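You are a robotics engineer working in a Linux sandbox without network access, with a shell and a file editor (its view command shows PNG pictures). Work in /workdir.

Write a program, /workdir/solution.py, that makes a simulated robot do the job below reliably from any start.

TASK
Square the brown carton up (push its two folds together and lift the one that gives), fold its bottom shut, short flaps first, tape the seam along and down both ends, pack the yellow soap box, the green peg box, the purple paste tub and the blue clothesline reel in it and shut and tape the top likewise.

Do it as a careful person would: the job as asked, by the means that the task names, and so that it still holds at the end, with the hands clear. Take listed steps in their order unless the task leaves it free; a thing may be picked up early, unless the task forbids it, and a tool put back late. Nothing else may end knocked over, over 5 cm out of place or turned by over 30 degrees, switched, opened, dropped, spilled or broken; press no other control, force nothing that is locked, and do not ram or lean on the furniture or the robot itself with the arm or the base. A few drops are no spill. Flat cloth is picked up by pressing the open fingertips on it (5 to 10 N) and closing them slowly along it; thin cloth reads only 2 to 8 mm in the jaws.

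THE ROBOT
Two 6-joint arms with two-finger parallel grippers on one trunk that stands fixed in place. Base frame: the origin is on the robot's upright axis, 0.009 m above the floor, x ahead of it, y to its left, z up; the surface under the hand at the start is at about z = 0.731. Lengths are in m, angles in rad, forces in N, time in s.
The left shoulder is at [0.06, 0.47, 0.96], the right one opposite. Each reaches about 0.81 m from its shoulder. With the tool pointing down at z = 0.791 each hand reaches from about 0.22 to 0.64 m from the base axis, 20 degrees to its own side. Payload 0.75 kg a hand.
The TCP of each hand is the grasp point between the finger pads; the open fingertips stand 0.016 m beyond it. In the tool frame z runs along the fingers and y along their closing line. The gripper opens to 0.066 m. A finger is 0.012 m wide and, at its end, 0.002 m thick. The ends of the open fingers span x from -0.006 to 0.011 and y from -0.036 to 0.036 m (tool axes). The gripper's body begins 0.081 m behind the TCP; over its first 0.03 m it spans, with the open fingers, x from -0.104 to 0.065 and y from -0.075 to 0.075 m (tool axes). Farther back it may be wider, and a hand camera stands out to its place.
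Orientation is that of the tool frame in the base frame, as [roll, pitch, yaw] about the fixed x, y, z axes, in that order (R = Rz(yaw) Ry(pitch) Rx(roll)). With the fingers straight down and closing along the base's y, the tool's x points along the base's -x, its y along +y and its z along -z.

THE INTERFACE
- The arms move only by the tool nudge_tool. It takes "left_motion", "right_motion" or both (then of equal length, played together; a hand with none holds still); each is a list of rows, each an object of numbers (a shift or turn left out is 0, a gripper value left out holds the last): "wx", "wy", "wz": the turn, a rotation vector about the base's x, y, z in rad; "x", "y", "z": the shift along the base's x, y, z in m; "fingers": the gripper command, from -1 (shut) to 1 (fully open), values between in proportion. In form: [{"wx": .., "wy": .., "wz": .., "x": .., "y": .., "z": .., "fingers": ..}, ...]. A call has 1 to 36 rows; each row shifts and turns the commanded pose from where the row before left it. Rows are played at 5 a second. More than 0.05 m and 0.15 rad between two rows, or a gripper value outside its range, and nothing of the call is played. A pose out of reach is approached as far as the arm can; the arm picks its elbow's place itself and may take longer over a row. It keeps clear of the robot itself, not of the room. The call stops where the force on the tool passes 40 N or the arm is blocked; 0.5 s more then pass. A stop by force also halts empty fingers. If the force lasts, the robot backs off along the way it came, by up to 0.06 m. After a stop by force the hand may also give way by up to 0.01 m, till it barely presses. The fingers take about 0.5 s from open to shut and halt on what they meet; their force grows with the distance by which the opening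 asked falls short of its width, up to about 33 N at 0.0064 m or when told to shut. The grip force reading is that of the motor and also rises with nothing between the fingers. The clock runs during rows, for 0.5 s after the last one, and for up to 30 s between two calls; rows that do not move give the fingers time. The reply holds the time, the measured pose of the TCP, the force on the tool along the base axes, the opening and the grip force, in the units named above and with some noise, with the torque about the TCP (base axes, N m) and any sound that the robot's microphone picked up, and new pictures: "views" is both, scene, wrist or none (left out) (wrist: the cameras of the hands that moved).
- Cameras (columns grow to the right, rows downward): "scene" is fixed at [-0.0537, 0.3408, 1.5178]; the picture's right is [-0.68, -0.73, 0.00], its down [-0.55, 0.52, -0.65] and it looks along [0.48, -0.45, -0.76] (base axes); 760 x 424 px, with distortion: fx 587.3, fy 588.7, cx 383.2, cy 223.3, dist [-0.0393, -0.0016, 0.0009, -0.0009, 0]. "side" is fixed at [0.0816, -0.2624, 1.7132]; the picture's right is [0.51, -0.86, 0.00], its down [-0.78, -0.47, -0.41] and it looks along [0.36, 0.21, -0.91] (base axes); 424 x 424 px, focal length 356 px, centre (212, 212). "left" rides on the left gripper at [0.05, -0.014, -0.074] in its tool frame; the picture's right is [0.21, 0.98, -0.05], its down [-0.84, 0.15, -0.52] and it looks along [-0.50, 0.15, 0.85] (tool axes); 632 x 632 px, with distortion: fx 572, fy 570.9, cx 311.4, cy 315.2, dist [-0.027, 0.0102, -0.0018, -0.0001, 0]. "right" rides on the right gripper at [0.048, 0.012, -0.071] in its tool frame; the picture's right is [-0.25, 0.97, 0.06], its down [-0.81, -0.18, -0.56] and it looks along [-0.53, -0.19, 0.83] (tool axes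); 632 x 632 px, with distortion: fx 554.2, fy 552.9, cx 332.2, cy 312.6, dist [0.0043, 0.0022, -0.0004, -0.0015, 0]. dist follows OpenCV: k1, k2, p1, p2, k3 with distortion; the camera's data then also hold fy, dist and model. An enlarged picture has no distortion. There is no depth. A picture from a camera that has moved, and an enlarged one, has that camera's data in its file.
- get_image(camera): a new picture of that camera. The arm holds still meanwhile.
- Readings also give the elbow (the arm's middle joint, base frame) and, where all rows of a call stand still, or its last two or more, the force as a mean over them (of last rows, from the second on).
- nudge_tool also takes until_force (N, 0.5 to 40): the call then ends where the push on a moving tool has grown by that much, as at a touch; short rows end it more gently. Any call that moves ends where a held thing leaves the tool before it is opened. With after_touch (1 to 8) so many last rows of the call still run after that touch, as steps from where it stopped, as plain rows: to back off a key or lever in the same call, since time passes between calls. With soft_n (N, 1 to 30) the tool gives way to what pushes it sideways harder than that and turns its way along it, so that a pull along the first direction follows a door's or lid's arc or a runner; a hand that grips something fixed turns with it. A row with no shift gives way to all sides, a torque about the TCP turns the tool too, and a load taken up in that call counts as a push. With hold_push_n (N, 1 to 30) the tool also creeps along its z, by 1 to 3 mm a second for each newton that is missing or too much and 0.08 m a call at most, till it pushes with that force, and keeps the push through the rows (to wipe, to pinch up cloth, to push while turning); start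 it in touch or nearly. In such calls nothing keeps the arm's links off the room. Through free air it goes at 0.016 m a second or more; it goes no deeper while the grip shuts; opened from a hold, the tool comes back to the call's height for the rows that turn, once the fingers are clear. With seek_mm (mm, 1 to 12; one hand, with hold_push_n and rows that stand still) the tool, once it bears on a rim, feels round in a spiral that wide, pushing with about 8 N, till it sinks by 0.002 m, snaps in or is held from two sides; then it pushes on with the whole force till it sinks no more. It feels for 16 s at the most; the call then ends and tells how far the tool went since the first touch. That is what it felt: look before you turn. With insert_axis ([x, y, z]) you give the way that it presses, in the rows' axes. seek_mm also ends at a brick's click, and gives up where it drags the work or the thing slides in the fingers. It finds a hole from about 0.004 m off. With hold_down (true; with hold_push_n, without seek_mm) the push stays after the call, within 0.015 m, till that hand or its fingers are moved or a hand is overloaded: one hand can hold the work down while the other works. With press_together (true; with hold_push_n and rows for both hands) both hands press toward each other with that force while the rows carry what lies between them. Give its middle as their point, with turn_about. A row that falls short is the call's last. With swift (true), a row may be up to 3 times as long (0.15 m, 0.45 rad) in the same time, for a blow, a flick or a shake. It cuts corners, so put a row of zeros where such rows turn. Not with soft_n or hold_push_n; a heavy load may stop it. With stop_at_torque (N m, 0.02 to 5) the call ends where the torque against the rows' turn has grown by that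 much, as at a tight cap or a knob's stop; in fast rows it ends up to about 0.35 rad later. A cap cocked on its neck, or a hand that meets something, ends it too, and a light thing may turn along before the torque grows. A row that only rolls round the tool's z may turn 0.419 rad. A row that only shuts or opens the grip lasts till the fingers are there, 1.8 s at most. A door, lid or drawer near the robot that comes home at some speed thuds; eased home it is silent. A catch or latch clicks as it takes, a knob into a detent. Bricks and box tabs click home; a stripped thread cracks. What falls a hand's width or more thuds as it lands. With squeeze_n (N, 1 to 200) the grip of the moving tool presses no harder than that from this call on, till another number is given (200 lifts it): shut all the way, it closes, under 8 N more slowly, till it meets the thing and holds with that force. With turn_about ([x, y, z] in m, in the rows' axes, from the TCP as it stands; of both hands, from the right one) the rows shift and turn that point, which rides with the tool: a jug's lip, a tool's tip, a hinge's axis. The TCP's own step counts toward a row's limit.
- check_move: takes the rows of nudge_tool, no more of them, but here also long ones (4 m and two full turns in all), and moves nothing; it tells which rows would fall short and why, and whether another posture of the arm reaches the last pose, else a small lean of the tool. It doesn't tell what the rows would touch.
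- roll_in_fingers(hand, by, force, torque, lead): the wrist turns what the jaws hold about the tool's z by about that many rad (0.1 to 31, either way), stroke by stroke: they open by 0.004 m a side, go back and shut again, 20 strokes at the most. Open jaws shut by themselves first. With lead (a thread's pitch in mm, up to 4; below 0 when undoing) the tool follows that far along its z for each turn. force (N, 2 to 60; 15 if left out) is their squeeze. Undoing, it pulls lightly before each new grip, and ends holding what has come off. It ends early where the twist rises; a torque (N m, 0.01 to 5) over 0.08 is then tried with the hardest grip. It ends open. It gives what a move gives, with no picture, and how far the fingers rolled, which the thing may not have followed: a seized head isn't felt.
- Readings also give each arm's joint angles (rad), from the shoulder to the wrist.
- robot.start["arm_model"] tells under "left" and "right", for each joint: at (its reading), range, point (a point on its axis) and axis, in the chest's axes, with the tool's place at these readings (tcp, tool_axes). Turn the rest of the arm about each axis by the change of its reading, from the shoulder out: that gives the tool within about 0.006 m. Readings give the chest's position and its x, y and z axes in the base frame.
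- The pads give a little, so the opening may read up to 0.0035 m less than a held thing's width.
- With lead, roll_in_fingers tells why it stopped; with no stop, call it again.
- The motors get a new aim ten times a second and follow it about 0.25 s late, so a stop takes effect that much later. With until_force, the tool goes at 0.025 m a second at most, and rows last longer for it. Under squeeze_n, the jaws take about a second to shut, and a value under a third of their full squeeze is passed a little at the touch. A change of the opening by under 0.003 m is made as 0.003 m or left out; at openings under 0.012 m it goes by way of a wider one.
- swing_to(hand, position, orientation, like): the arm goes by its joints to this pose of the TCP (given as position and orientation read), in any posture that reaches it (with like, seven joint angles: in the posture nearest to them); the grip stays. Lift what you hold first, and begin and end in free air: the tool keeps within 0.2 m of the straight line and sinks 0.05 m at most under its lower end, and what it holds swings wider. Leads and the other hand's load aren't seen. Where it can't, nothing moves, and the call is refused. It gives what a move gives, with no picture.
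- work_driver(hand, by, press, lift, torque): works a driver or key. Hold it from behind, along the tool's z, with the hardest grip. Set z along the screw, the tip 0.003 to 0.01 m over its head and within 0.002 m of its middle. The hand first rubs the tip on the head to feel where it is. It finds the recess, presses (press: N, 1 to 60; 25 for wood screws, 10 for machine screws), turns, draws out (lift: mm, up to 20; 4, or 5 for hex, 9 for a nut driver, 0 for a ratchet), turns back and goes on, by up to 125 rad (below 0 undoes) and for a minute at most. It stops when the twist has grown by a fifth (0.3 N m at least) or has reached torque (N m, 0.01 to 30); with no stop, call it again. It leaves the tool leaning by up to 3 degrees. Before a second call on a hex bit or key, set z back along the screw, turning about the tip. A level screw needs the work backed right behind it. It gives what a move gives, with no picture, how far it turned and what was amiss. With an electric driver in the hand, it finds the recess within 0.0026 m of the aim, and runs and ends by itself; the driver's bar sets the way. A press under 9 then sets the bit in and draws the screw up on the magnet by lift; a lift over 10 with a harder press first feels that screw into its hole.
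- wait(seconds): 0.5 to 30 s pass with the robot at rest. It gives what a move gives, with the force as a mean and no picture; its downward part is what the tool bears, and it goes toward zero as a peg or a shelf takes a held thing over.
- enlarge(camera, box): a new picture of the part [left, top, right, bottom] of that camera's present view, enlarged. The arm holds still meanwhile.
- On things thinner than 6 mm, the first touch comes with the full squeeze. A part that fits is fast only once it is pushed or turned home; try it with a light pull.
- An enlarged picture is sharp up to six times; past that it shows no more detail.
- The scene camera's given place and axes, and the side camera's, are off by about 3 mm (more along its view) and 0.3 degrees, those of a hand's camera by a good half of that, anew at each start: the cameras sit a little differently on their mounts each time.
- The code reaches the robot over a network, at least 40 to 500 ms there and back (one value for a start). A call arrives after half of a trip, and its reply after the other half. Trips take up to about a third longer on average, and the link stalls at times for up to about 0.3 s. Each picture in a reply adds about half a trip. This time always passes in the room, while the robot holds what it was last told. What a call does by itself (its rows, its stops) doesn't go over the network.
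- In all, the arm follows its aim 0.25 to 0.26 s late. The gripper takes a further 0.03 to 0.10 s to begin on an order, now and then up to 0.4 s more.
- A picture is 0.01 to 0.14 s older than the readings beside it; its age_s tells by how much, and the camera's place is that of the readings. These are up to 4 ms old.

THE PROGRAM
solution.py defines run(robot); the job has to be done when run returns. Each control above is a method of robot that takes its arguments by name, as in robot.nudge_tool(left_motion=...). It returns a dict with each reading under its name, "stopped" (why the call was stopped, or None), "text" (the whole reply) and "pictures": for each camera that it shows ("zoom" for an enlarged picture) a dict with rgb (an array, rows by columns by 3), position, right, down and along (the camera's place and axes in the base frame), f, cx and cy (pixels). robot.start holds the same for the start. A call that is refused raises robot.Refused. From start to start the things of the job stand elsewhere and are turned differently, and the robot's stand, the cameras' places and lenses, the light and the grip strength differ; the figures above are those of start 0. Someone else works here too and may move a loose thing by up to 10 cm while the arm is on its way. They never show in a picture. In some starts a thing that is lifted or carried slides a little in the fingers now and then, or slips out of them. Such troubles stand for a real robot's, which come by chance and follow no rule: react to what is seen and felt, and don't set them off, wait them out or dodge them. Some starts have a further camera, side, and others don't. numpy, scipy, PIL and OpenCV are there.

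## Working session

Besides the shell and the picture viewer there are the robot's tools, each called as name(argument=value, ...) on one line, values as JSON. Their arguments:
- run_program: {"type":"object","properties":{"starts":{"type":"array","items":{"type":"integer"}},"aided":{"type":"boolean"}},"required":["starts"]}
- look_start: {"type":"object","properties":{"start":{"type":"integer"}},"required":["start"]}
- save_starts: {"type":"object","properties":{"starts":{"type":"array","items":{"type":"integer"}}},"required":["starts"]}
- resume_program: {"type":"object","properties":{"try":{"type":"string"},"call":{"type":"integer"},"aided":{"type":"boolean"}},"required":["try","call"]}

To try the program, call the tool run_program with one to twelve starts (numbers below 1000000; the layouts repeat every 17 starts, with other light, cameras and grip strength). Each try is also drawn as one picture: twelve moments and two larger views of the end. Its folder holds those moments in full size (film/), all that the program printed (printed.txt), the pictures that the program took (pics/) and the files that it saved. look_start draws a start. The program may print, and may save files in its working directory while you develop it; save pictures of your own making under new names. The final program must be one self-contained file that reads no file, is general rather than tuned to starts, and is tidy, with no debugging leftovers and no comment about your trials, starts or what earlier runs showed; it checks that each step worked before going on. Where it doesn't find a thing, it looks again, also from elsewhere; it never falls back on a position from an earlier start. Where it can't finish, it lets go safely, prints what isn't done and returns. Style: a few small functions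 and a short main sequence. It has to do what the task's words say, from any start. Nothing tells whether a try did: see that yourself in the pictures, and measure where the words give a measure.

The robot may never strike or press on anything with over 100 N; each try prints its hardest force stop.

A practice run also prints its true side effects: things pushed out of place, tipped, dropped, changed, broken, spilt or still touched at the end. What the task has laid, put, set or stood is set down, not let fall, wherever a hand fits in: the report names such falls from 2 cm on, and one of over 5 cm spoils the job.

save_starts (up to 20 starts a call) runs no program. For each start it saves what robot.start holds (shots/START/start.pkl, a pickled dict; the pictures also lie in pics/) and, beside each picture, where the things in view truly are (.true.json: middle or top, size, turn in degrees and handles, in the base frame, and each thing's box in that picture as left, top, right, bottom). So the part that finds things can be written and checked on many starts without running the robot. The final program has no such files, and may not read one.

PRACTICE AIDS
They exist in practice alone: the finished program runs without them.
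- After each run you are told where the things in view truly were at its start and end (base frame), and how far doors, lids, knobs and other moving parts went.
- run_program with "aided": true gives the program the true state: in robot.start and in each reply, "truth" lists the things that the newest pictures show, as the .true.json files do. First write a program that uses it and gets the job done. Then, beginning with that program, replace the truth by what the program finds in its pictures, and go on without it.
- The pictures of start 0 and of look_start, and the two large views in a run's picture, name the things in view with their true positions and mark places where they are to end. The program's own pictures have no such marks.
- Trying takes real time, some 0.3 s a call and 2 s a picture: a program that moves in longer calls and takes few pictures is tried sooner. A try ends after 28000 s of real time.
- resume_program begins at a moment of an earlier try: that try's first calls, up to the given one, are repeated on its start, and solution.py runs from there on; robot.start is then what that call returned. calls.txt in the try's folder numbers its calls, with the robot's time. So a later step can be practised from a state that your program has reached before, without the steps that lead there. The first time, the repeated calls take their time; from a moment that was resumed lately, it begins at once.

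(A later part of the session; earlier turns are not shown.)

```bash
cd /workdir && cat dev/core.py
```

```text
from contextlib import suppress
from functools import partial
from itertools import product

import cv2
import numpy as np
from numpy.linalg import inv, norm
from scipy import ndimage
from scipy.spatial.transform import Rotation

# ---------------------------------------------------------------- geometry

X, Y, Z = np.eye(3)
NONE = np.zeros(3)
HANDS = ('left', 'right')


class Failed(Exception):
    """A step could not be done or did not work."""


def vec(*values):
    return np.array(values, float)


def unit(v):
    return np.asarray(v, float) / norm(v, axis=-1, keepdims=True)


def shorten(v, length):
    return v * length / max(length, norm(v))


def rot(axis, degrees):
    return Rotation.from_rotvec(unit(axis) * np.radians(degrees)).as_matrix()


def rotvec(R):
    return Rotation.from_matrix(R).as_rotvec()


def pose(p=(0, 0, 0), R=np.eye(3)):
    """4 x 4 transforms from positions and rotations."""
    T = np.zeros(np.broadcast_shapes(np.shape(p)[:-1], np.shape(R)[:-2]) + (4, 4))
    T[..., :3, :3], T[..., :3, 3], T[..., 3, 3] = R, p, 1
    return T


def place(T, points):
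    return np.asarray(points, float) @ T[:3, :3].T + T[:3, 3]


def aim(azimuth, down, roll=0):
    """Tool axes with the fingers toward `azimuth` and `down` degrees below level; at roll 0 its x is underneath."""
    return rot(Z, azimuth) @ rot(Y, 90 + down) @ rot(Z, roll)


def tip_at(p, R):
    """The tool pose that has the fingertips at p."""
    return pose(np.asarray(p, float) - .016 * R[:, 2], R)


def heading(T):
    return np.degrees(np.arctan2(-T[0, 1], T[1, 1]))


def level(T, height):
    """The upright pose over or under T at the given height."""
    return pose((*T[:2, 3], height), rot(Z, heading(T)))


def blend(A, B, s):
    """Poses at the fractions s of the straight way from A to B."""
    s = np.asarray(s, float)[:, None]
    turn = Rotation.from_rotvec(s * rotvec(B[:3, :3] @ A[:3, :3].T)).as_matrix()
    return pose(A[:3, 3] + s * (B[:3, 3] - A[:3, 3]), turn @ A[:3, :3])


def block(T, low, high):
    """An obstacle: the box between two corners, given in the frame T."""
    return T @ pose((vec(*low) + high) / 2), (vec(*high) - low) / 2


def block_distance(points, blocks):
    """Signed distance from each point to the nearest block; one with only a radius and a half height is a cylinder."""
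    best = np.full(points.shape[:-1], 1.)
    for T, half in blocks:
        d = np.abs((points - T[:3, 3]) @ T[:3, :3])
        d = (d if len(half) == 3 else np.stack([norm(d[..., :2], axis=-1), d[..., 2]], -1)) - half
        best = np.minimum(best, norm(np.maximum(d, 0), axis=-1) + np.minimum(d.max(-1), 0))
    return best


# ---------------------------------------------------------------- arms

UPPER, FORE, HAND, CRANK = .3058, .3, .1998, .1966
LIMITS = np.array([[-3., -1.78, .12, -3., -1.79, -3.], [3., 1.19, 3.05, 3., 2.15, 3.]])
FRICTION = vec(.005, .0085, .0085, .0016, .0025, .004)
SOFTNESS = vec(.0125, .006, .006, .0125, .0125, .035)
PALM = np.array([[x, y, -.098, .021] for x in (-.012, .012) for y in (-.056, -.02, .02, .056)]
                + [[x, y, -.09, .012] for x in (-.018, .018) for y in (-.068, .068)]
                + [[-.092, 0, -.112, .033], [-.05, 0, -.125, .025], [0, 0, -.135, .038], [0, 0, -.17, .036]])
FINGER = np.array([[0, .002, .011, .005], [0, .005, -.002, .009], [0, .007, -.02, .014],
                   [-.015, .009, -.043, .016], [.015, .009, -.043, .016], [0, .008, -.068, .02]])


def turn_about(axis, angles):
    return Rotation.from_rotvec(np.reshape(angles, (-1, 1)) * axis).as_matrix().reshape(np.shape(angles) + (3, 3))


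class Arm:
    """Kinematics, droop and outline of one arm, and where it was last sent."""

    def __init__(self, name):
        self.name = name
        self.side = 1 if name == 'left' else -1
        self.shoulder = vec(.06, .47 * self.side, .96)
        self.signs = vec(-self.side, 1, 1, -self.side, 1, -self.side)
        self.q = self.sent = self.sure = self.holds_seam = None
        self.offset, self.lead = np.zeros(6), np.zeros(6)
        self.opening, self.push, self.push_at = .066, NONE, .016 * Z
        self.load, self.mass, self.mass_at = np.zeros((0, 4)), 0., NONE

    def links(self, q):
        """Tool pose, elbow and wrist at the joint angles q."""
        base = turn_about(Z, q[..., 0])
        elbow = self.shoulder + UPPER * (base @ turn_about(Y, q[..., 1] + CRANK))[..., 2]
        fore = base @ turn_about(Y, q[..., 1] + q[..., 2])
        wrist = elbow + FORE * fore[..., 2]
        R = fore @ turn_about(Z, q[..., 3]) @ turn_about(Y, q[..., 4]) @ turn_about(Z, q[..., 5])
        return pose(wrist + HAND * R[..., 2], R), elbow, wrist

    def tool(self, q=None):
        return self.links(self.q if q is None else q)[0]

    def postures(self, T):
        """Both wrist postures for each tool pose; NaN where it is out of reach."""
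        d = T[..., :3, 3] - HAND * T[..., :3, 2] - self.shoulder
        r = norm(d, axis=-1)
        near = np.clip(r, .1, UPPER + FORE - .004)
        waist, slope = np.arctan2(d[..., 1], d[..., 0]), np.arccos(d[..., 2] / r)
        upper = slope - np.arccos((UPPER ** 2 + near ** 2 - FORE ** 2) / (2 * UPPER * near)) - CRANK
        fore = slope + np.arccos((FORE ** 2 + near ** 2 - UPPER ** 2) / (2 * FORE * near))
        M = np.swapaxes(turn_about(Z, waist) @ turn_about(Y, fore), -1, -2) @ T[..., :3, :3]
        bend = np.where(r == near, np.arccos(np.clip(M[..., 2, 2], -1, 1)), np.nan)
        return np.stack([np.stack([waist, upper, fore - upper, np.arctan2(s * M[..., 1, 2], s * M[..., 0, 2]), s * bend,
                                   np.arctan2(s * M[..., 2, 1], -s * M[..., 2, 0])], -1) for s in (1, -1)], -2)

    def trace(self, poses, q):
        """The joint path that follows the poses without a jump from q on, or None."""
        options = self.postures(poses)
        if np.isnan(options).any():
            return None
        path = []
        for pair in options:
            steps = (pair - q + np.pi) % (2 * np.pi) - np.pi
            q = q + steps[np.argmin(np.abs(steps).sum(1))]
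            path.append(q)
        path = np.array(path)
        return path if (path > LIMITS[0]).all() and (path < LIMITS[1]).all() else None

    def droop(self, q):
        """How far the soft joints yield to the weight of the arm and its load, and to its push."""
        T, elbow, wrist = self.links(q + 1e-5 * np.eye(7, 6))
        own = .027 * elbow[:, 2] + .033 * wrist[:, 2] + .007 * T[:, 2, 2]
        work = 9.81 * self.mass * T[:, 2] @ np.r_[self.mass_at, 1] + T[:, :3] @ np.r_[self.push_at, 1] @ self.push
        return ((own[6] - own[:6]) + SOFTNESS * (work[6] - work[:6])) / 1e-5

    def give(self):
        """The matrix of how far the point of push yields to a newton."""
        points = self.tool(self.q + 1e-5 * np.eye(7, 6))[:, :3] @ np.r_[self.push_at, 1]
        J = (points[:6] - points[6]).T / 1e-5
        return J * SOFTNESS @ J.T

    def strain(self, q):
        """The torque with which the load's weight would swivel it between the pads."""
        R = self.tool(q)[..., :3, :3]
        return 9.81 * self.mass * R[..., 2, :] @ np.cross(Y, self.mass_at - .01 * Z)

    def balls(self, q, opening=None):
        """Centres and radii of balls that cover the fingers, the hand, its load and the arm."""
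        half = (self.opening if opening is None else opening) / 2
        fingers = [(FINGER + [0, half, 0, 0]) * [1, s, 1, 1] for s in (1, -1)]
        local = np.vstack(fingers + [PALM, [[.052, -.013 * self.side, -.078, .016]], self.load])
        T, elbow, wrist = self.links(np.atleast_2d(q))
        centres = np.einsum('nij,kj->nki', T[:, :3, :3], local[:, :3]) + T[:, None, :3, 3]
        s = np.linspace(0, 1, 7)[:, None]
        limbs = [wrist[:, None] * (1 - s) + elbow[:, None] * s, elbow[:, None] * (1 - s[1:]) + self.shoulder * s[1:]]
        return np.concatenate([centres] + limbs, 1), np.r_[local[:, 3], np.full(11, .04), .06, .08]


def apart(a, b):
    """Least distance between two sets of balls at each point of a path."""
    return (norm(a[0][:, :, None] - b[0][:, None], axis=-1) - a[1][:, None] - b[1]).min((1, 2))


def gap(balls, blocks, other=None):
    """Least clearance, at each point of a path, from the blocks, from the own upper arm and from other balls."""
    centres, radii = balls
    own = apart((centres[:, :-13], radii[:-13]), (centres[:, -5::2], radii[-5::2])) - .04
    least = np.minimum((block_distance(centres, blocks) - radii).min(1), own)
    return least if other is None else np.minimum(least, apart(balls, other) - .01)


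def fine(strokes):
    """Cuts the hands' equally long lists of poses into short steps; also gives the indices of the corners."""
    out = {hand: [poses[0][None]] for hand, poses in strokes.items()}
    corners = [0]
    for i in range(1, len(next(iter(strokes.values())))):
        size = max(max(norm(s[i][:3, 3] - s[i - 1][:3, 3]) / .012,
                       norm(rotvec(s[i][:3, :3] @ s[i - 1][:3, :3].T)) / .06) for s in strokes.values())
        n = int(size) + 1
        for hand, s in strokes.items():
            out[hand].append(blend(s[i - 1], s[i], np.arange(1, n + 1) / n))
        corners.append(corners[-1] + n)
    return {hand: np.concatenate(parts) for hand, parts in out.items()}, corners


class Motion:
    """Plans and plays the motions of both arms."""

    def __init__(self, robot):
        self.robot = robot
        self.reply, self.heard = robot.start, ''
        self.arms = {hand: Arm(hand) for hand in HANDS}
        self.random = np.random.default_rng(0)
        for hand in HANDS:
            self.resync(hand)

    def call(self, name, **arguments):
        reply = getattr(self.robot, name)(**arguments)
        if 'left_position' in reply:
            self.reply = reply
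        self.heard += str(reply.get('heard', ''))
        return reply

    def rest(self, seconds):
        for _ in range(seconds // 20):
            self.call('wait', seconds=20)

    def reading(self, hand):
        return pose(self.reply[hand + '_position'], Rotation.from_euler('xyz', self.reply[hand + '_orientation']).as_matrix())

    def joints(self, hand):
        """The true joint angles: the readings corrected by the motors' offsets."""
        arm = self.arms[hand]
        return np.delete(self.reply[hand + '_joint angles'], 2) * arm.signs + arm.offset

    def measured(self, hand):
        return self.arms[hand].tool(self.joints(hand))

    def force(self, hand):
        return vec(*self.reply[hand + '_ft_force'])

    def width(self, hand):
        return self.reply[hand + '_grip_width']

    def tool(self, hand):
        return self.arms[hand].tool()

    def other(self, hand):
        arm = self.arms[HANDS[hand == 'left']]
        return arm.balls(arm.q)

    def resync(self, hand):
        """After a stop the arm's command is what holds it where it was measured."""
        arm = self.arms[hand]
        arm.q, arm.lead, arm.push = self.joints(hand), np.zeros(6), NONE
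        arm.sent, arm.sure = arm.tool(arm.q - arm.offset - arm.droop(arm.q)), False

    def swing(self, hand, q):
        """Sends an arm in free air outright to a nearby posture. False if that was refused or stopped."""
        arm = self.arms[hand]
        motors = q - arm.offset - arm.droop(q)
        T = arm.tool(motors)
        try:
            reply = self.call('swing_to', hand=hand, position=T[:3, 3].tolist(),
                              orientation=Rotation.from_matrix(T[:3, :3]).as_euler('xyz').tolist(),
                              like=np.insert(motors * arm.signs, 2, 0).tolist())
        except self.robot.Refused:
            return False
        arm.q, arm.sent, arm.lead, arm.sure = q, T, np.zeros(6), True
        if reply['stopped']:
            self.resync(hand)
        return arm.sure

    def play(self, paths, corners=None, speed=.2, grip=None, push=None, **options):
        """Plays equally long joint paths, leading them by the joints' droop and friction. False if it was stopped."""
        cost = 1e-6
        for hand, path in paths.items():
            T = self.arms[hand].tool(path)
            turn = norm(rotvec(T[1:, :3, :3] @ np.swapaxes(T[:-1, :3, :3], 1, 2)), axis=1)
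            shift = norm(np.diff(T[:, :3, 3], axis=0), axis=1)
            cost = np.maximum(cost, np.max([shift / min(speed / 5, .034), turn / min(speed * 1.2, .1),
                                            np.abs(np.diff(path, axis=0)).max(1) / .12], 0))
        pushes = {hand: (self.arms[hand].push, (push or {}).get(hand, self.arms[hand].push)) for hand in paths}
        cost = np.maximum(cost, max(norm(b - a) for a, b in pushes.values()) / 2.5 / len(cost))
        clock = np.r_[0, np.cumsum(cost)]
        marks = clock[[0, -1] if corners is None else corners]
        ticks = np.concatenate([np.linspace(a, b, int(b - a) + 2)[1:] for a, b in zip(marks, marks[1:])])
        for part in np.array_split(ticks, (len(ticks) + 35) // 36):
            rows = {hand + '_motion': [] for hand in paths}
            for (hand, path), tick in product(paths.items(), part):
                self.arms[hand].push = np.average(pushes[hand], 0, (clock[-1] - tick, tick))
                q = np.array([np.interp(tick, clock, joint) for joint in path.T])
                rows[hand + '_motion'].append(self.row(hand, q, (grip or {}).get(hand)))
            reply = self.call('nudge_tool', **rows, **options)
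            if reply['stopped'] or 'out of reach' in reply['text']:
                for hand in paths:
                    self.resync(hand)
                if 'left the tool' in reply['text'] and any(self.arms[hand].mass for hand in paths):
                    raise Failed('a thing has slipped out of the fingers')
                return False
        return True

    def row(self, hand, q, opening):
        """The row of nudge_tool that takes the arm on to q."""
        arm = self.arms[hand]
        arm.lead = np.clip(arm.lead + .7 * (q - arm.q), -FRICTION, FRICTION)
        T = arm.tool(q - arm.offset - arm.droop(q) + arm.lead)
        shift, turn = shorten(T[:3, 3] - arm.sent[:3, 3], .049), shorten(rotvec(T[:3, :3] @ arm.sent[:3, :3].T), .149)
        row = dict(zip(('x', 'y', 'z', 'wx', 'wy', 'wz'), map(float, np.r_[shift, turn])))
        arm.q, arm.sent = q, pose(arm.sent[:3, 3] + shift, Rotation.from_rotvec(turn).as_matrix() @ arm.sent[:3, :3])
        if opening is not None:
            arm.opening, row['fingers'] = opening, float(np.clip(opening / .033 - 1, -1, 1))
        return row

    def move(self, strokes, speed=.12, **options):
        """Straight moves through the given poses, both hands in step. False if it was stopped."""
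        count = max(map(len, strokes.values()))
        poses, corners = fine({hand: [self.tool(hand), *s] + [s[-1]] * (count - len(s)) for hand, s in strokes.items()})
        paths = {hand: self.arms[hand].trace(poses[hand], self.arms[hand].q) for hand in poses}
        if any(path is None for path in paths.values()):
            raise Failed('a pose is out of reach')
        return self.play(paths, corners, speed, **options)

    def press(self, push, **options):
        """Changes the forces with which the hands push where they stand."""
        return self.move({hand: [self.tool(hand)] for hand in push}, push=push, **options)

    def leave(self, hand, T, *shifts):
        """Ends a hand's push and moves it away by the shifts, which are given in the axes of T."""
        if self.arms[hand].push.any():
            self.press({hand: NONE})
        self.arms[hand].holds_seam = False
        self.move({hand: [pose(T[:3, :3] @ shift) @ self.tool(hand) for shift in shifts]})

    def lag(self, hand):
        """From where the point of push is to where it should be."""
        at = self.arms[hand].push_at
        return place(self.tool(hand), at) - place(self.measured(hand), at)

    def follow(self, strokes, limit=8., speed=.06, bear=NONE, **options):
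        """Moves pose by pose with the force `bear`, and across it with a limited push that makes up for the lag."""
        across = np.eye(3) - np.outer(bear, bear) / max(bear @ bear, 1e-9)
        for i in range(max(map(len, strokes.values()))):
            push = {}
            for hand in strokes:
                arm = self.arms[hand]
                more = np.linalg.solve(arm.give() + .0012 * np.eye(3), across @ self.lag(hand))
                push[hand] = bear + shorten(across @ (arm.push + more), limit)
            if not self.move({hand: [s[min(i, len(s) - 1)]] for hand, s in strokes.items()}, speed, push=push, **options):
                return False
        return True

    def settle(self, hand):
        """Creeps against the joints' friction till the fingertips truly are as high as they should be."""
        height = place(self.tool(hand), .016 * Z)[2]
        for _ in range(16):
            error = height - place(self.measured(hand), .016 * Z)[2]
            print(f'{error * 1e3:.1f}', end=' ')  # dev
            if abs(error) < .0005:
                return
            self.move({hand: [pose(np.copysign(max(.6 * abs(error), .0008), error) * Z) @ self.tool(hand)]})

    def grip(self, openings, **options):
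        rows = {hand + '_motion': [self.row(hand, self.arms[hand].q, w) for _ in range(3)] for hand, w in openings.items()}
        if self.call('nudge_tool', **rows, **options)['stopped']:
            for hand in openings:
                self.arms[hand].sure = False

    def choose(self, hand, candidates, blocks, opening=None, other=None, enough=.025, from_here=False):
        """Of (cost, stroke) pairs, the stroke that the arm follows best; gives its cost, poses and joint path."""
        arm, best = self.arms[hand], (np.inf, None, None)
        for cost, stroke in sorted(candidates, key=lambda c: c[0]):
            if cost >= best[0]:
                break
            poses = fine({hand: [arm.tool()] * from_here + stroke})[0][hand]
            for q in [arm.q] if from_here else arm.postures(poses[0]):
                path = arm.trace(poses, q)
                if path is None:
                    continue
                total = (cost + 20 * max(0, .15 - np.min([path - LIMITS[0], LIMITS[1] - path]))
                         + 4 * max(0, np.abs(np.diff(path, axis=0)).max(initial=0) - .2) + .05 * np.abs(q - arm.q).max()
                         + 20 * max(0, .3 - np.abs(path[:, 4]).min())
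                         + np.interp(norm(arm.links(path)[2] - arm.shoulder, axis=1).max(), (.58, .592, .602), (0, 1.2, 5)))
                if total < best[0]:
                    total += 200 * max(0, enough - gap(arm.balls(path, opening), blocks, other).min())
                if total < best[0]:
                    best = total, stroke, path
        return best

    def swept(self, hand, poses):
        """The balls that an arm fills on its way through the poses."""
        arm = self.arms[hand]
        path = arm.trace(fine({hand: [arm.tool()] + poses})[0][hand], arm.q)
        centres, radii = arm.balls(arm.q if path is None else path[::3])
        return centres.reshape(1, -1, 3), np.tile(radii, len(centres)) - .01

    def route(self, hand, goal, blocks):
        """A joint path to the posture `goal` that keeps clear of the blocks and the other arm and spares the grip."""
        arm, other = self.arms[hand], self.other(hand)
        ends = np.array([arm.q, goal])
        spare, strains = gap(arm.balls(ends), blocks, other), np.r_[-.13, .13, arm.strain(ends)]

        def line(a, b):
            return np.linspace(a, b, int(np.max(np.abs(b - a) / vec(.03, .03, .04, .08, .08, .1))) + 2)

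        def free(a, b):
            path = line(a, b)
            if np.ptp(np.r_[strains, arm.strain(path)]) > np.ptp(strains) + .01:
                return False
            away = np.abs((path[:, None] - ends) * vec(1, 1, 1, .4, .4, .4)).max(2)
            needed = np.minimum(.03, (spare - .003 + .06 * away).min(1))
            return all((gap(arm.balls(path[k::4]), blocks, other) > needed[k::4]).all() for k in (0, 2, 1, 3) if k < len(path))

        trees = [[(arm.q,)], [(goal,)]]
        chain = (arm.q, goal) if free(arm.q, goal) else None
        for attempt in range(1500):
            if chain:
                return np.concatenate([line(a, b) for a, b in zip(chain, chain[1:])])
            grown, far = trees[attempt % 2], trees[1 - attempt % 2]
            q = ends[0] + np.repeat(self.random.random(2), 3) * (ends[1] - ends[0]) - vec(0, .3, .1, 0, 0, 0)
            q = np.clip(q + self.random.normal(size=6) * vec(.2, .2, .2, .3, .4, .3) * min(2.5, .5 + attempt / 80), *LIMITS)
            branch = min(grown, key=lambda b: norm(b[-1] - q) + .3 * len(b))
            q = next((p for p in (q, (q + 2 * branch[-1]) / 3) if free(branch[-1], p)), None)
            if q is not None:
                grown.append(branch + (q,))
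                twig = min(far, key=lambda b: norm(b[-1] - q))
                if free(q, twig[-1]):
                    chain = (grown[-1] + twig[::-1])[::-1 if attempt % 2 else 1]
        raise Failed(f'the {hand} arm finds no free way')

    def travel(self, hand, goal, blocks, speed=.2):
        """Takes the arm through free air to the posture `goal`; it swings by its joints where the wrist is straight."""
        arm = self.arms[hand]

        def cover(part):
            if abs(part[0, 4]) < .15 and all(self.swing(hand, q) for q in part[::-8][::-1]):
                return True
            return self.play({hand: np.vstack([arm.q, part[np.abs(part - arm.q).sum(1).argmin():]])}, speed=speed)

        for _ in range(3):
            path = self.route(hand, goal, blocks)
            parts = np.split(path, np.flatnonzero(np.diff(np.abs(path[:, 4]) < .15)) + 1)
            if all(map(cover, parts)) and np.abs(self.joints(hand) - goal).max() < .8:
                if not arm.sure:
                    self.swing(hand, goal)
                return
            self.resync(hand)
        raise Failed(f'the {hand} arm does not get to its place')
```

```bash
cd /workdir && cat dev/vision.py
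```

```text
from core import *

# ---------------------------------------------------------------- seeing

COLOURS = dict(grey=(0, 0), table=(-.25, -.15), brown=(.22, -.36), orange=(.5, -.8), red=(.85, -.25),
               yellow=(.17, -1.), green=(-.65, -.38), blue=(-.4, .5), purple=(.33, .55))
SHELF_EDGE = vec(.178, 0, .835)
FACETS = 20
BRIGHT = 90
CHROMAS = np.float32(list(COLOURS.values()))


def twist(values):
    """A small change of pose: a shift and a rotation vector."""
    return pose(values[:3], Rotation.from_rotvec(values[3:6]).as_matrix())


def colour_distances(chroma):
    return np.stack([np.hypot(chroma[..., 0] - red, chroma[..., 1] - blue) for red, blue in CHROMAS])


def sample(image, uv):
    """The image's values at the pixel positions uv; 0 outside it."""
    return ndimage.map_coordinates(image, [uv[..., 1], uv[..., 0]], order=1)


def covers(balls, eye, rays):
    """Which rays from the eye pass through one of the balls, or close by."""
    centres, radii = balls[0][0] - eye, balls[1]
    far = norm(centres, axis=1)
    sines = (radii + np.minimum(.08 * far, .03)) / far
    return (unit(rays) @ unit(centres[sines < .9]).T > np.sqrt(1 - sines[sines < .9] ** 2)).any(-1)


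def screened(eye, points, blocks):
    """Which points lie behind one of the blocks, as seen from the eye."""
    hit = np.zeros(points.shape[:-1], bool)
    for T, half in blocks:
        half = np.r_[half[:3 - len(half)], half]
        start, way = (eye - T[:3, 3]) @ T[:3, :3], (points - eye) @ T[:3, :3] + 1e-9
        enter, leave = np.sort([(-half - start) / way, (half - start) / way], 0)
        hit |= enter.max(-1, initial=0) < leave.min(-1, initial=1)
    return hit


class View:
    """A picture, freed of distortion and colour cast, as the logarithms of red and of blue over green."""

    def __init__(self, camera, picture):
        self.camera = camera
        self.T = pose(picture['position'], np.transpose([picture[axis] for axis in ('right', 'down', 'along')]))
        self.focal, self.centre = vec(picture['f'], picture.get('fy', picture['f'])), vec(picture['cx'], picture['cy']) - .5
        lens = np.vstack([np.c_[np.diag(self.focal), self.centre], Z])
        self.rgb = cv2.undistort(np.asarray(picture['rgb']), lens, vec(*picture.get('dist', [0] * 5)))
        light = np.log(cv2.GaussianBlur(self.rgb.astype(np.float32), (0, 0), 1) + 4)
        self.chroma = light[..., ::2] - light[..., 1:2]
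        for _ in range(4):
            some = self.chroma[::6, ::6]
            nearest = colour_distances(some).argmin(0)
            casts = [np.median(some[nearest == i], 0) - CHROMAS[i] for i in range(3) if np.mean(nearest == i) > .02]
            self.chroma -= np.mean(casts or [0], 0).astype(np.float32)
        self.hidden, self.blocks = np.zeros(light.shape[:2], bool), {}

    def project(self, points, T=None):
        T = self.T if T is None else T
        local = (points - T[:3, 3]) @ T[:3, :3]
        return local[..., :2] / np.maximum(local[..., 2:], .005) * self.focal + self.centre

    def hide(self, arms):
        """Marks where the arms' balls and the robot's shelf lie in the picture."""
        rows, columns = np.mgrid[4:self.hidden.shape[0]:8, 4:self.hidden.shape[1]:8]
        rays = np.dstack([(np.dstack([columns, rows]) - self.centre) / self.focal, np.ones(rows.shape)]) @ self.T[:3, :3].T
        x, _, z = self.T[:3, 3] - SHELF_EDGE - .008
        covered = [rays @ (-z, 0, x) > 0] + [covers(balls, self.T[:3, 3], rays) for balls in arms]
        self.hidden = cv2.resize(np.uint8(np.any(covered[int(x > 0):], 0)), self.hidden.shape[::-1]) > 0

    def hulls(self, solids):
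        """The area that the convex solids cover, and the corners that bound each, counted through all solids."""
        mask, hulls, first = np.zeros(self.hidden.shape, np.uint8), [], 0
        for solid in solids:
            depth = (solid - self.T[:3, 3]) @ self.T[:3, 2] - .015
            cuts = [(a * db - b * da) / (db - da) for (a, da), (b, db) in
                    product(zip(solid[depth > 0], depth[depth > 0]), zip(solid[depth <= 0], depth[depth <= 0]))]
            if depth.max() > 0:
                uv = self.project(np.vstack([solid[depth > 0], *cuts])).astype(np.float32)
                hull = cv2.convexHull(uv, returnPoints=False)[:, 0]
                cv2.fillConvexPoly(mask, np.int32(uv[hull] * 8), 1, shift=3)
                hulls += [] if cuts else [first + hull]
            first += len(solid)
        return mask, hulls

    def evidence(self, colours, rivals=()):
        """For each pixel: 1 if it has one of the colours, -1 if not, 0 on the robot and on rivals of like colour."""
        distances = colour_distances(self.chroma)
        wanted = np.isin(list(COLOURS), colours.split())
        evidence = np.clip((distances[~wanted].min(0) - distances[wanted].min(0)) / .1, -1, 1)
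        evidence[self.hidden & (distances.argmin(0) == 0) & (self.rgb[..., 0] < BRIGHT)] = 0
        evidence[(cv2.dilate(self.hulls(rivals)[0], np.ones((7, 7))) > 0) & (evidence > 0)] = 0
        return evidence


class Outline:
    """Points along the outline of convex solids in a view, with their outward normals."""

    def __init__(self, view, solids, screens=()):
        mask, hulls = view.hulls(solids)
        corners = view.project(np.concatenate(solids))
        ends = np.concatenate([np.c_[hull, np.roll(hull, -1)] for hull in hulls] + [np.zeros((0, 2), int)])
        along = corners[ends[:, 1]] - corners[ends[:, 0]]
        spans = norm(np.subtract(*np.concatenate(solids)[ends.T]), axis=1)
        counts = np.r_[0, np.cumsum(np.minimum(norm(along, axis=1) / 5, spans / .003))]
        at = np.interp(np.arange(.2, counts[-1]), counts, np.arange(len(counts)))
        self.ends, self.share = ends[at.astype(int)], at[:, None] % 1
        normals = unit(along[at.astype(int)] @ [[0, -1], [1, 0]])
        uv = view.project(self.points(solids))
        keep = sample(1. - mask, uv + 3 * normals) * sample(1. - mask, uv + 7 * normals) > .9
        keep &= ~screened(view.T[:3, 3], self.points(solids), screens)
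        self.ends, self.share, self.uv, self.normals = self.ends[keep], self.share[keep], uv[keep], normals[keep]
        self.scale = view.focal[0] / ((self.points(solids) - view.T[:3, 3]) @ view.T[:3, 2])
        self.slack = np.hypot(.001 * self.scale, .003 * view.focal[0])

    def points(self, solids):
        corners = np.concatenate(solids)
        return corners[self.ends[:, 0]] * (1 - self.share) + corners[self.ends[:, 1]] * self.share

    def match(self, evidence, reach):
        """Finds, up to `reach` metres across the outline, where the evidence drops."""
        pixels = np.clip(reach * self.scale, 2 * self.slack + 1, 90)[:, None]
        steps = np.arange(-int(pixels.max(initial=0)) - 5, int(pixels.max(initial=0)) + 6)
        across = sample(evidence, self.uv[:, None] + steps[:, None] * self.normals[:, None])
        smooth = ndimage.uniform_filter1d(across, 3)
        drop = np.minimum(smooth[:, 2:-8], -smooth[:, 8:-2]) - .2 * np.abs(across[:, 5:-5])
        drop = np.where(np.abs(steps[5:-5]) <= pixels, drop - .3 * np.abs(steps[5:-5]) / pixels, -1)
        best = np.arange(len(drop)), drop.argmax(1) + 5
        self.found = drop.max(1) > .25
        self.shift = steps[best[1]] + 2.5 * ndimage.uniform_filter1d(across, 5)[best]
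        middle = len(steps) // 2
        self.wrong = ~self.found & ((smooth[:, middle - 4] < -.5) | (smooth[:, middle + 4] > .5))

    def misses(self, uv):
        return (((uv - self.uv) * self.normals).sum(1) - self.shift)[self.found]


class Thing:
    """A thing's pose, the numbers of its form, and its shape: for each set of colours, convex solids."""

    def __init__(self, name, shape, T, form=(), rivals=()):
        self.name, self.shape, self.T, self.form, self.rivals = name, shape, T, vec(*form), rivals
        self.hand = self.grip = self.home = self.backdrop = None
        self.astray = False

    def layers(self, change=None):
        T, form = (self.T, self.form) if change is None else self.changed(change)
        return {colours: [place(T, solid) for solid in solids] for colours, solids in self.shape(*form).items()}

    def changed(self, change):
        """The pose and form after a change, whose axes are those of the hand that holds the thing, else the base's."""
        frame = self.T @ self.grip if self.hand else pose(self.T[:3, 3])
        return frame @ twist(change) @ inv(frame) @ self.T, self.form + change[6:6 + len(self.form)]

    def solids(self):
        return sum(self.layers().values(), [])

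    def corners(self):
        return np.concatenate(self.solids())

    def blocks(self, whole=True):
        """One block round the whole thing, or one round each of its solids."""
        solids = list(self.shape(*self.form).values())[-1]
        for solid in [np.vstack(solids)] if whole else solids:
            T, half = block(self.T, solid.min(0), solid.max(0))
            yield T, half[1:] if len(solid) == 2 * FACETS else half

    def outline(self, view, solids, others=True):
        """The outline of solids of this thing, as far as neither its own parts nor other things hide it."""
        screens = [screen for name, blocks in view.blocks.items() if others and name != self.name for screen in blocks]
        return Outline(view, solids, screens + [(self.T @ T, half) for T, half in SCREENS.get(self.name, ())])

    def clues(self, views):
        rivals = [solid for rival in self.rivals for solid in rival.solids()]
        clues = [(view, colours, view.evidence(colours, rivals)) for view in views for colours in self.layers()]
        for view, colours, evidence in clues[1::2] if self.backdrop else ():  # in a glare the tape looks brown
            glare = view.evidence(colours + ' brown', [solid for thing in self.backdrop for solid in thing.solids()])
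            evidence[(glare > 0) & (view.rgb[..., 0] > BRIGHT)] = 1
        for view, _, evidence in clues if self.name in GOODS else ():
            lettering = int(.005 * view.focal[0] / norm(self.T[:3, 3] - view.T[:3, 3])) * 2 + 1
            evidence[:] = cv2.morphologyEx(evidence, cv2.MORPH_CLOSE, np.ones((lettering, lettering)))
        return clues

    def search(self, views, radius, turns, margin):
        """Shifts and turns the thing on the table to where its outline best parts its colours from the others."""
        steps = np.arange(-radius, radius + 1e-6, margin)
        shifts = np.array([(x, y, 0) for x in steps for y in steps])
        clues, options = self.clues(views), []
        for turn in np.radians(turns):
            layers, score = self.layers(np.r_[0, 0, 0, 0, 0, turn, 0 * self.form]), -.1 * norm(shifts, axis=1)
            for view, colours, evidence in clues:
                line = self.outline(view, layers[colours], False)
                few = slice(None, None, len(line.uv) // 50 + 1)
                points = shifts[:, None] + line.points(layers[colours])[few]
                out = margin * line.normals[few] @ view.T[:3, :2].T
                inner, outer = (sample(evidence, view.project(points + s * out)) for s in (-1, 1))
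                score = score + (2 * inner - outer).sum(1) / max(len(out), 25)
            options.append((score.max(), *shifts[score.argmax()], 0, 0, turn))
        self.T = self.changed(np.r_[max(options)[1:], 0 * self.form])[0]

    def fit(self, views, spread, reach=.02, cameras=None):
        """Fits the outline to the views; gives the share of it that is confirmed.

        `spread` tells how uncertain the shift, the turn and each number of the form are. Any further entries belong to
        the function `cameras`, which puts the views where such numbers say.
        """
        own = 6 + len(self.form)
        spread = np.r_[spread, np.full(max(0, own - len(spread)), .004 * (self.name in GOODS))]
        scales, clues = np.diag(spread)[spread > 0], self.clues(views)
        x = np.zeros(len(scales))

        def arrange(x):
            if cameras:
                cameras((x @ scales)[own:])
            return self.layers(x @ scales)

        def residuals(x):
            layers = arrange(x)
            return np.concatenate([line.misses(view.project(line.points(layers[colours])))
                                   for line, (view, colours, _) in zip(lines, clues)])

        for span in np.r_[np.geomspace(reach, .004, 6), .003, .003]:
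            layers = arrange(x)
            lines = [self.outline(view, layers[colours]) for view, colours, _ in clues]
            for line, clue in zip(lines, clues):
                line.slack[:] = 1 if cameras and not self.hand else line.slack
                line.match(clue[2], span)
            misses, step = residuals(x), 0 * x
            slopes = np.transpose([(residuals(x + d) - misses) / 1e-4 for d in 1e-4 * np.eye(len(x))])
            slack, scale = np.hstack([(line.slack[line.found], line.scale[line.found]) for line in lines])
            for tolerance in np.outer((3, 2, 1, 1, 1), np.maximum(span * scale / 4, slack)):
                weighted = slopes.T / (4 * slack * (1 + ((misses + slopes @ step) / tolerance) ** 2)) ** 2
                step = -np.linalg.solve(weighted @ slopes + np.eye(len(x)), weighted @ misses + x)
            x = x + step
        arrange(x)
        self.T, self.form = self.changed(x @ scales)
        for line, clue in zip(lines, clues):
            line.match(clue[2], .003 if cameras else .006)
        found, wrong = (sum(getattr(line, kind).sum() for line in lines) for kind in ('found', 'wrong'))
        return found / (found + wrong + 5)


# ---------------------------------------------------------------- the things' shapes

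def cuboid(low, high):
    return np.array(list(product(*zip(low, high))), float)


def cylinder(x, y, radius, low, high):
    angles = np.arange(FACETS) * 2 * np.pi / FACETS
    return np.array([(x + radius * np.cos(a), y + radius * np.sin(a), z) for a in angles for z in (low, high)])


def carton_shape(shear, *flaps):
    """The origin is amid the upper opening, y runs along the seam. The flaps' angles go far, left, near, right."""
    solids = []
    for i, angle in enumerate(flaps[:4]):
        short = i % 2
        middle = rot(Z, 90 * i + shear * (1 - short)) @ vec((.085, .12)[short], 0, -.0505)
        wall = pose(middle, rot(Z, 90 * i + shear * short)) @ pose(.002 * X)
        half, high = ((.12, .0505), (.085, .0465))[short]
        solids.append(place(wall, cuboid((-.002, -half - .001, -high), (.002, half + .001, high))))
        flap = cuboid((-.002, .003 - half, 0), (.002, half - .003, .086))
        solids.append(place(wall @ pose(high * Z, rot(Y, -angle)), flap))
        solids.append(place(wall @ pose(-high * Z, rot(Y, 180 + flaps[4])), flap))
    return {'brown orange': solids}


def gun_shape():
    """The origin is amid the handle, x runs toward the roller, and z is up as the gun lies."""
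    handle = np.vstack([cuboid((-x, -y, -z), (x + .009, y, z)) for x, y, z in (.0575, .0075, .0135) + .003 * np.eye(3)])
< truncated lines 278-307 >
...))]}
ROLL, ROLLER = vec(.1265, .026, 0), vec(.234, -.033, 0)
ON_TABLE = (.02, .02, .003, 0, 0, .1)
IN_HAND = (.005, .002, .005, .1, .15, .12)
OF_HAND = (.005, .005, .005, .03, .03, .03)
SURE = .5


class Bench(Motion):
    """The robot with its cameras and with what it knows of the things on the table."""

    def __init__(self, robot):
        super().__init__(robot)
        self.first = {camera: View(camera, picture) for camera, picture in robot.start['pictures'].items()}
        self.fixed = [camera for camera in self.first if camera not in HANDS]
        self.mounts = {hand: inv(self.reading(hand)) @ self.first[hand].T for hand in HANDS}
        self.errors = {camera: np.zeros(6) for camera in self.first}
        self.things, self.walls, self.table, self.edge = {}, [], None, None
        for view in self.first.values():
            self.register(view)

    def register(self, view):
        view.given = self.joints(view.camera) - self.arms[view.camera].offset if view.camera in HANDS else view.T
        self.locate(view)
        view.hide([arm.balls(self.joints(hand), self.width(hand)) for hand, arm in self.arms.items()])
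        view.blocks = self.screens()
        return view

    def screens(self):
        """The blocks of each thing that may hide another."""
        return {name: list(thing.blocks(False)) for name, thing in self.things.items() if name not in ('board', 'leaflet')}

    def locate(self, view):
        """Puts a view's camera where it truly was, as far as the robot's errors are known."""
        error = twist(self.errors[view.camera])
        if view.camera in HANDS:
            arm = self.arms[view.camera]
            view.T = arm.tool(view.given + arm.offset) @ self.mounts[view.camera] @ error
        else:
            view.T = pose(view.given[:3, 3]) @ error @ pose(R=view.given[:3, :3])

    def view(self, camera, thing=None):
        """A new picture; that of a fixed camera is enlarged round the thing."""
        if thing and camera in self.fixed:
            uv = self.first[camera].project(thing.corners())
            margin = 50 if thing.hand else 20
            box = np.clip([uv.min(0) - margin, uv.max(0) + margin], 0, self.first[camera].hidden.shape[::-1]).astype(int)
            if np.ptp(box, axis=0).min() > 30:
                picture = self.call('enlarge', camera=camera, box=box.ravel().tolist())['pictures']['zoom']
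                return self.register(View(camera, picture))
        return self.register(View(camera, self.call('get_image', camera=camera)['pictures'][camera]))

    def views(self, thing, enlarged=True):
        """New pictures from the fixed cameras and from the hands' cameras that face the thing."""
        for held in filter(lambda t: t.hand, self.things.values()):
            held.T = self.measured(held.hand) @ inv(held.grip)
        hands = [hand for hand in HANDS if hand == thing.hand
                 or np.mean(unit(place(inv(self.measured(hand) @ self.mounts[hand]), thing.corners()))[:, 2] > .85) > .2]
        return [self.view(camera, enlarged and thing) for camera in self.fixed + hands]

    def room(self, *but):
        """The obstacles: the table, the wall, the robot's shelf and the things not held; what is named may be touched."""
        blocks = [block(np.eye(4), (0, -1.2, .5), (1.5, 1.2, self.table - .01 * ('table' in but))),
                  block(pose(SHELF_EDGE), (-.5, -.6, -.06), (0, .6, 0))]
        for name, thing in self.things.items():
            if name == 'leaflet':
                blocks.append(block(thing.T @ pose(R=rot(Y, 28.7)), (0, -.21, 0), (.03, .21, .3)))
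            elif name not in but and not thing.hand:
                blocks += thing.blocks(name != 'gun')
        return blocks + self.walls

    def map_table(self, views):
        """Finds the table's edge from its colour and from the things on it; its right end touches a wall."""
        grid = np.insert(np.dstack(np.mgrid[.1:1.1:.01, -1.2:.6:.01]), 2, self.table, 2)
        bare = sum(sample(view.evidence('table'), view.project(grid)) for view in views) > 0
        points = [grid[ndimage.binary_opening(bare, iterations=3)]] + [thing.corners() for thing in self.things.values()]
        self.edge = cv2.convexHull(np.float32(np.vstack(points)[:, :2]))
        corners, ahead = cv2.approxPolyDP(self.edge, .015, True)[:, 0], self.things['leaflet'].T[:2, 0]
        start, (x, y) = max(zip(corners, np.roll(corners, -1, 0) - corners), key=lambda side: side[1] @ ahead - .8 * norm(side[1]))
        self.walls = [block(pose((*start, 0), turn_about(Z, np.arctan2(y, x))), (-.6, -.3, 0), (1, 0, 2))]

    def crowding(self, thing, enough, overhang=0, but=()):
        """The cost of a thing's standing over the table's edge or near to something else."""
        corners = thing.corners()
        points = np.vstack([corners + s / 4 * (np.roll(corners, n, 0) - corners) for s, n in product(range(4), (1, 2))])
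        inside = min(cv2.pointPolygonTest(self.edge, corner[:2], True) for corner in corners)
        return 300 * (max(0, -inside - overhang) + max(0, enough - block_distance(points, self.room(thing.name, *but)[1:]).min()))

    def best_place(self, thing, places, costs):
        """Of (cost, pose) pairs, the pose of the thing at which the sum of what `costs` yields is least."""
        now, best = thing.T, (np.inf, None)
        for total, thing.T in sorted(places, key=lambda p: p[0]):
            terms = costs(thing.T)
            while total < best[0] and (term := next(terms, None)) is not None:
                total += term
            best = min(best, (total, thing.T), key=lambda b: b[0])
        if best[1] is not None: thing.T = best[1]; print('   place', thing.name[:6], (thing.T[:2, 3] * 1e3).round(), round(np.degrees(np.arctan2(thing.T[1, 0], thing.T[0, 0]))), round(best[0], 1), np.round(list(costs(thing.T)), 1))  # dev
        thing.T = now
        if best[1] is None:
            raise Failed(f'there is no place for the {thing.name}')
        return best[1]

    def rate(self, hand, candidates, opening, but=('carton',), enough=.01):
        """The cost of the best of the strokes."""
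        return self.choose(hand, candidates, self.room(*but), opening, None, enough)[0]

    def go(self, hand, candidates, opening=None, but=('carton',), enough=.01, other=None):
        """Takes a hand to the start of the best stroke, which may touch the things named in `but`; gives the stroke."""
        _, stroke, path = self.choose(hand, candidates, self.room(*but), opening, other, enough)
        if path is None:
            raise Failed(f'the {hand} hand cannot reach its work')
        idle = self.arms[HANDS[hand == 'left']]
        if not (idle.mass or idle.push.any()) and apart(self.arms[hand].balls(path), self.other(hand)).min() < .015:
            import traceback; print('   park', idle.name, round(1e3 * apart(self.arms[hand].balls(path), self.other(hand)).min()), *[f.name for f in traceback.extract_stack()[-4:-2]])  # dev
            self.park(idle.name)
        if opening not in (None, self.arms[hand].opening):
            self.grip({hand: opening})
        self.travel(hand, path[0], self.room())
        return stroke

    def park(self, hand):
        """Takes a hand out of the way, to its own side."""
        side = self.arms[hand].side
        places = [(0, [pose((x, .42 * side, 1.05), aim(-20 * side, 70))]) for x in (.3, .36)]
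        self.travel(hand, self.choose(hand, places, self.room())[2][0], self.room())

    def onward(self, hand, candidates):
        """The best of the strokes on the carton that the hand can go straight on to."""
        stroke = self.choose(hand, candidates, self.room('carton'), enough=.01, from_here=True)[1]
        if stroke is None:
            raise Failed(f'the {hand} hand cannot reach its work')
        return stroke

    def approach(self, hand, thing, strokes, opening):
        """Goes to the start of one of the strokes() on a thing, and again if the thing is then seen elsewhere."""
        for _ in range(4):
            stroke, before = self.go(hand, strokes(), opening, (thing.name,), .003), thing.T
            try:
                if self.look(thing) < .01:
                    return list(thing.T @ inv(before) @ stroke)
            except Failed:
                self.find(hand, thing, .14, range(-45, 46, 9))
        raise Failed(f'the {thing.name} does not stay in its place')

    def drag(self, hand, thing, spot, end, force):
        """Sets the fingertips on or behind a thing, at a spot given in its frame, and draws them to the point `end`."""
        def strokes():
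            start = place(thing.T, spot)
            way = (start + .05 * Z, *np.linspace(start, end, 4), end + .05 * Z)
            return [((90 - down) / 10, [tip_at(p, aim(-self.arms[hand].side * azimuth, down)) for p in way])
                    for azimuth, down in product((0, 25, 50, 90), (90, 75, 60, 45, 35))]

        stroke = self.approach(hand, thing, strokes, 0)
        self.follow({hand: stroke[1:-1]}, 8, .03, -force * Z)
        self.move({hand: stroke[-1:]}, .05, push={hand: NONE})
        thing.T = pose(end - place(thing.T, spot)) @ thing.T
        self.discover(thing, self.views(thing, False), .08, range(-30, 31, 6))
        self.look(thing)

    def watch(self, hand, thing, turn=0, roll=0, down=50, distance=.4):
        """Takes a hand to where its camera sees the thing and where it hides little of it from the fixed cameras."""
        arm, corners, candidates = self.arms[hand], thing.corners(), []
        x, y, _ = corners.mean(0) - arm.shoulder
        screens = [screen for name, blocks in self.screens().items() if name != thing.name for screen in blocks]
        for more_turn, more_down, nearer in product((0, -20, 20, -40, 40), (0, -15, 15, -30), (0, .08, -.08)):
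            R = aim(np.degrees(np.arctan2(y, x)) + turn + more_turn, down + more_down, roll + 90)
            T = pose(corners.mean(0), R) @ pose((nearer - distance) * Z, rot(X, -2)) @ inv(self.mounts[hand])
            q = arm.postures(T)[0]
            if not np.isnan(q).any():
                eyes = [self.first[camera].T[:3, 3] for camera in self.fixed]
                hidden = np.mean([covers(arm.balls(q), eye, corners - eye) for eye in eyes])
                hidden += screened(place(T, self.mounts[hand][:3, 3]), corners, screens).mean()
                candidates.append((abs(more_turn) / 40 + abs(more_down) / 40 + abs(nearer) * 5 + 4 * hidden, [T]))
        self.go(hand, candidates, .066, (), .04, self.other(hand))

    def calibrate(self, views):
        """Finds the joints' offsets and the cameras' true places from views of the flat carton."""
        def cameras(values):
            values = values.reshape(-1, 6)
            self.errors = dict(zip(self.errors, values[2:]))
            for arm, offset in zip(self.arms.values(), values):
                arm.q, arm.offset = arm.q + offset - arm.offset, offset
            for view in [*views, *self.first.values()]:
                self.locate(view)

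        spread = [(.01, .01, .006, 0, 0, .03) + (0,) * 6] + 2 * [(.01, .01, .01, .025, .025, .025)]
        spread += [np.repeat((.0017, .003) if camera in HANDS else (.004, .005), 3) for camera in self.errors]
        return self.things['carton'].fit(views, np.concatenate(spread), .06, cameras)

    def discover(self, thing, views, radius, turns, forms=()):
        """Searches the views for a thing on the table; gives the share of its outline that is confirmed."""
        thing.search(views, radius, turns, np.clip(np.ptp(thing.corners(), axis=0).max() / 25, .008, .015))
        self.things[thing.name] = thing
        return thing.fit(views, ON_TABLE + forms)

    def find(self, hand, thing, radius, turns, forms=()):
        """Looks for a thing from one place after another."""
        centre, form = thing.T, thing.form
        for turn, down in ((0, 65), (40, 50), (-40, 50)):
            thing.T, thing.form = centre, form
            self.watch(hand, thing, turn, down=down)
            if self.discover(thing, self.views(thing, False), radius, turns, forms) > SURE:
                return
        raise Failed(f'the {thing.name} is not to be seen')

    def look(self, thing, forms=(), spread=ON_TABLE):
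        """Sees anew where a thing is, also if it has been moved; gives how far it is from where it was expected."""
        before = thing.T, thing.form
        expected = thing.corners()
        if thing.fit(self.views(thing), spread + forms, .03) < SURE:
            thing.T, thing.form = before
            if self.discover(thing, self.views(thing, False), .12, range(-30, 31, 10), forms) < SURE:
                thing.T, thing.form = before
                raise Failed(f'the {thing.name} is not as expected')
        return norm(thing.corners() - expected, axis=1).mean()

    def carry(self, hand, thing, mass, mass_at=NONE):
        """Makes the thing that a hand has shut on that hand's load."""
        thing.hand, thing.grip = hand, inv(thing.T) @ self.measured(hand)
        self.arms[hand].mass, self.arms[hand].mass_at = mass, place(inv(thing.grip), mass_at)

    def check_grip(self, thing, push_at=NONE, guesses=()):
        """Sees how a thing lies in the fingers; gives the tool's pose in its frame, less the arm's present error."""
        def cameras(values):
            errors.append(tool @ twist(values) @ inv(tool))
            for view in filter(lambda v: v.camera != arm.name, views):
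                self.locate(view)
                view.T = inv(errors[-1]) @ view.T

        def fitted(grip):
            thing.T, thing.grip = tool @ inv(grip), grip
            return thing.fit(views, np.r_[IN_HAND, 0 * thing.form, OF_HAND], .03, cameras), thing.T, errors[-1]

        arm, errors = self.arms[thing.hand], []
        if self.width(thing.hand) < .012:
            raise Failed(f'the {thing.name} is not in the hand')
        views, tool = self.views(thing), self.measured(thing.hand)
        for view in views:
            view.hidden &= view.camera != arm.name or thing.name in GOODS
        _, thing.T, error = max(map(fitted, (thing.grip, *guesses)), key=lambda seen: seen[0])
        thing.q = _  # dev
        thing.grip, corners = inv(thing.T) @ tool, thing.corners()
        plates = [place(thing.T @ T, cuboid(-half, half)) for T, half in SCREENS.get(thing.name, ())]
        arm.load = np.insert(place(inv(tool), np.vstack([corners[::len(corners) // 50 * 2 + 1], *plates])), 3, .003, 1)
        arm.push_at, thing.T = place(inv(thing.grip), push_at), error @ thing.T
        return inv(thing.T) @ tool

    def release(self, thing, opening, height):
        """Lets go of a thing, which comes to stand at the given height."""
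        arm = self.arms[thing.hand]
        thing.T, thing.hand = level(arm.tool() @ inv(thing.grip), height), None
        arm.load, arm.mass, arm.push, arm.push_at = np.zeros((0, 4)), 0., NONE, .016 * Z
        self.grip({arm.name: min(opening, .066)}, squeeze_n=200)
```

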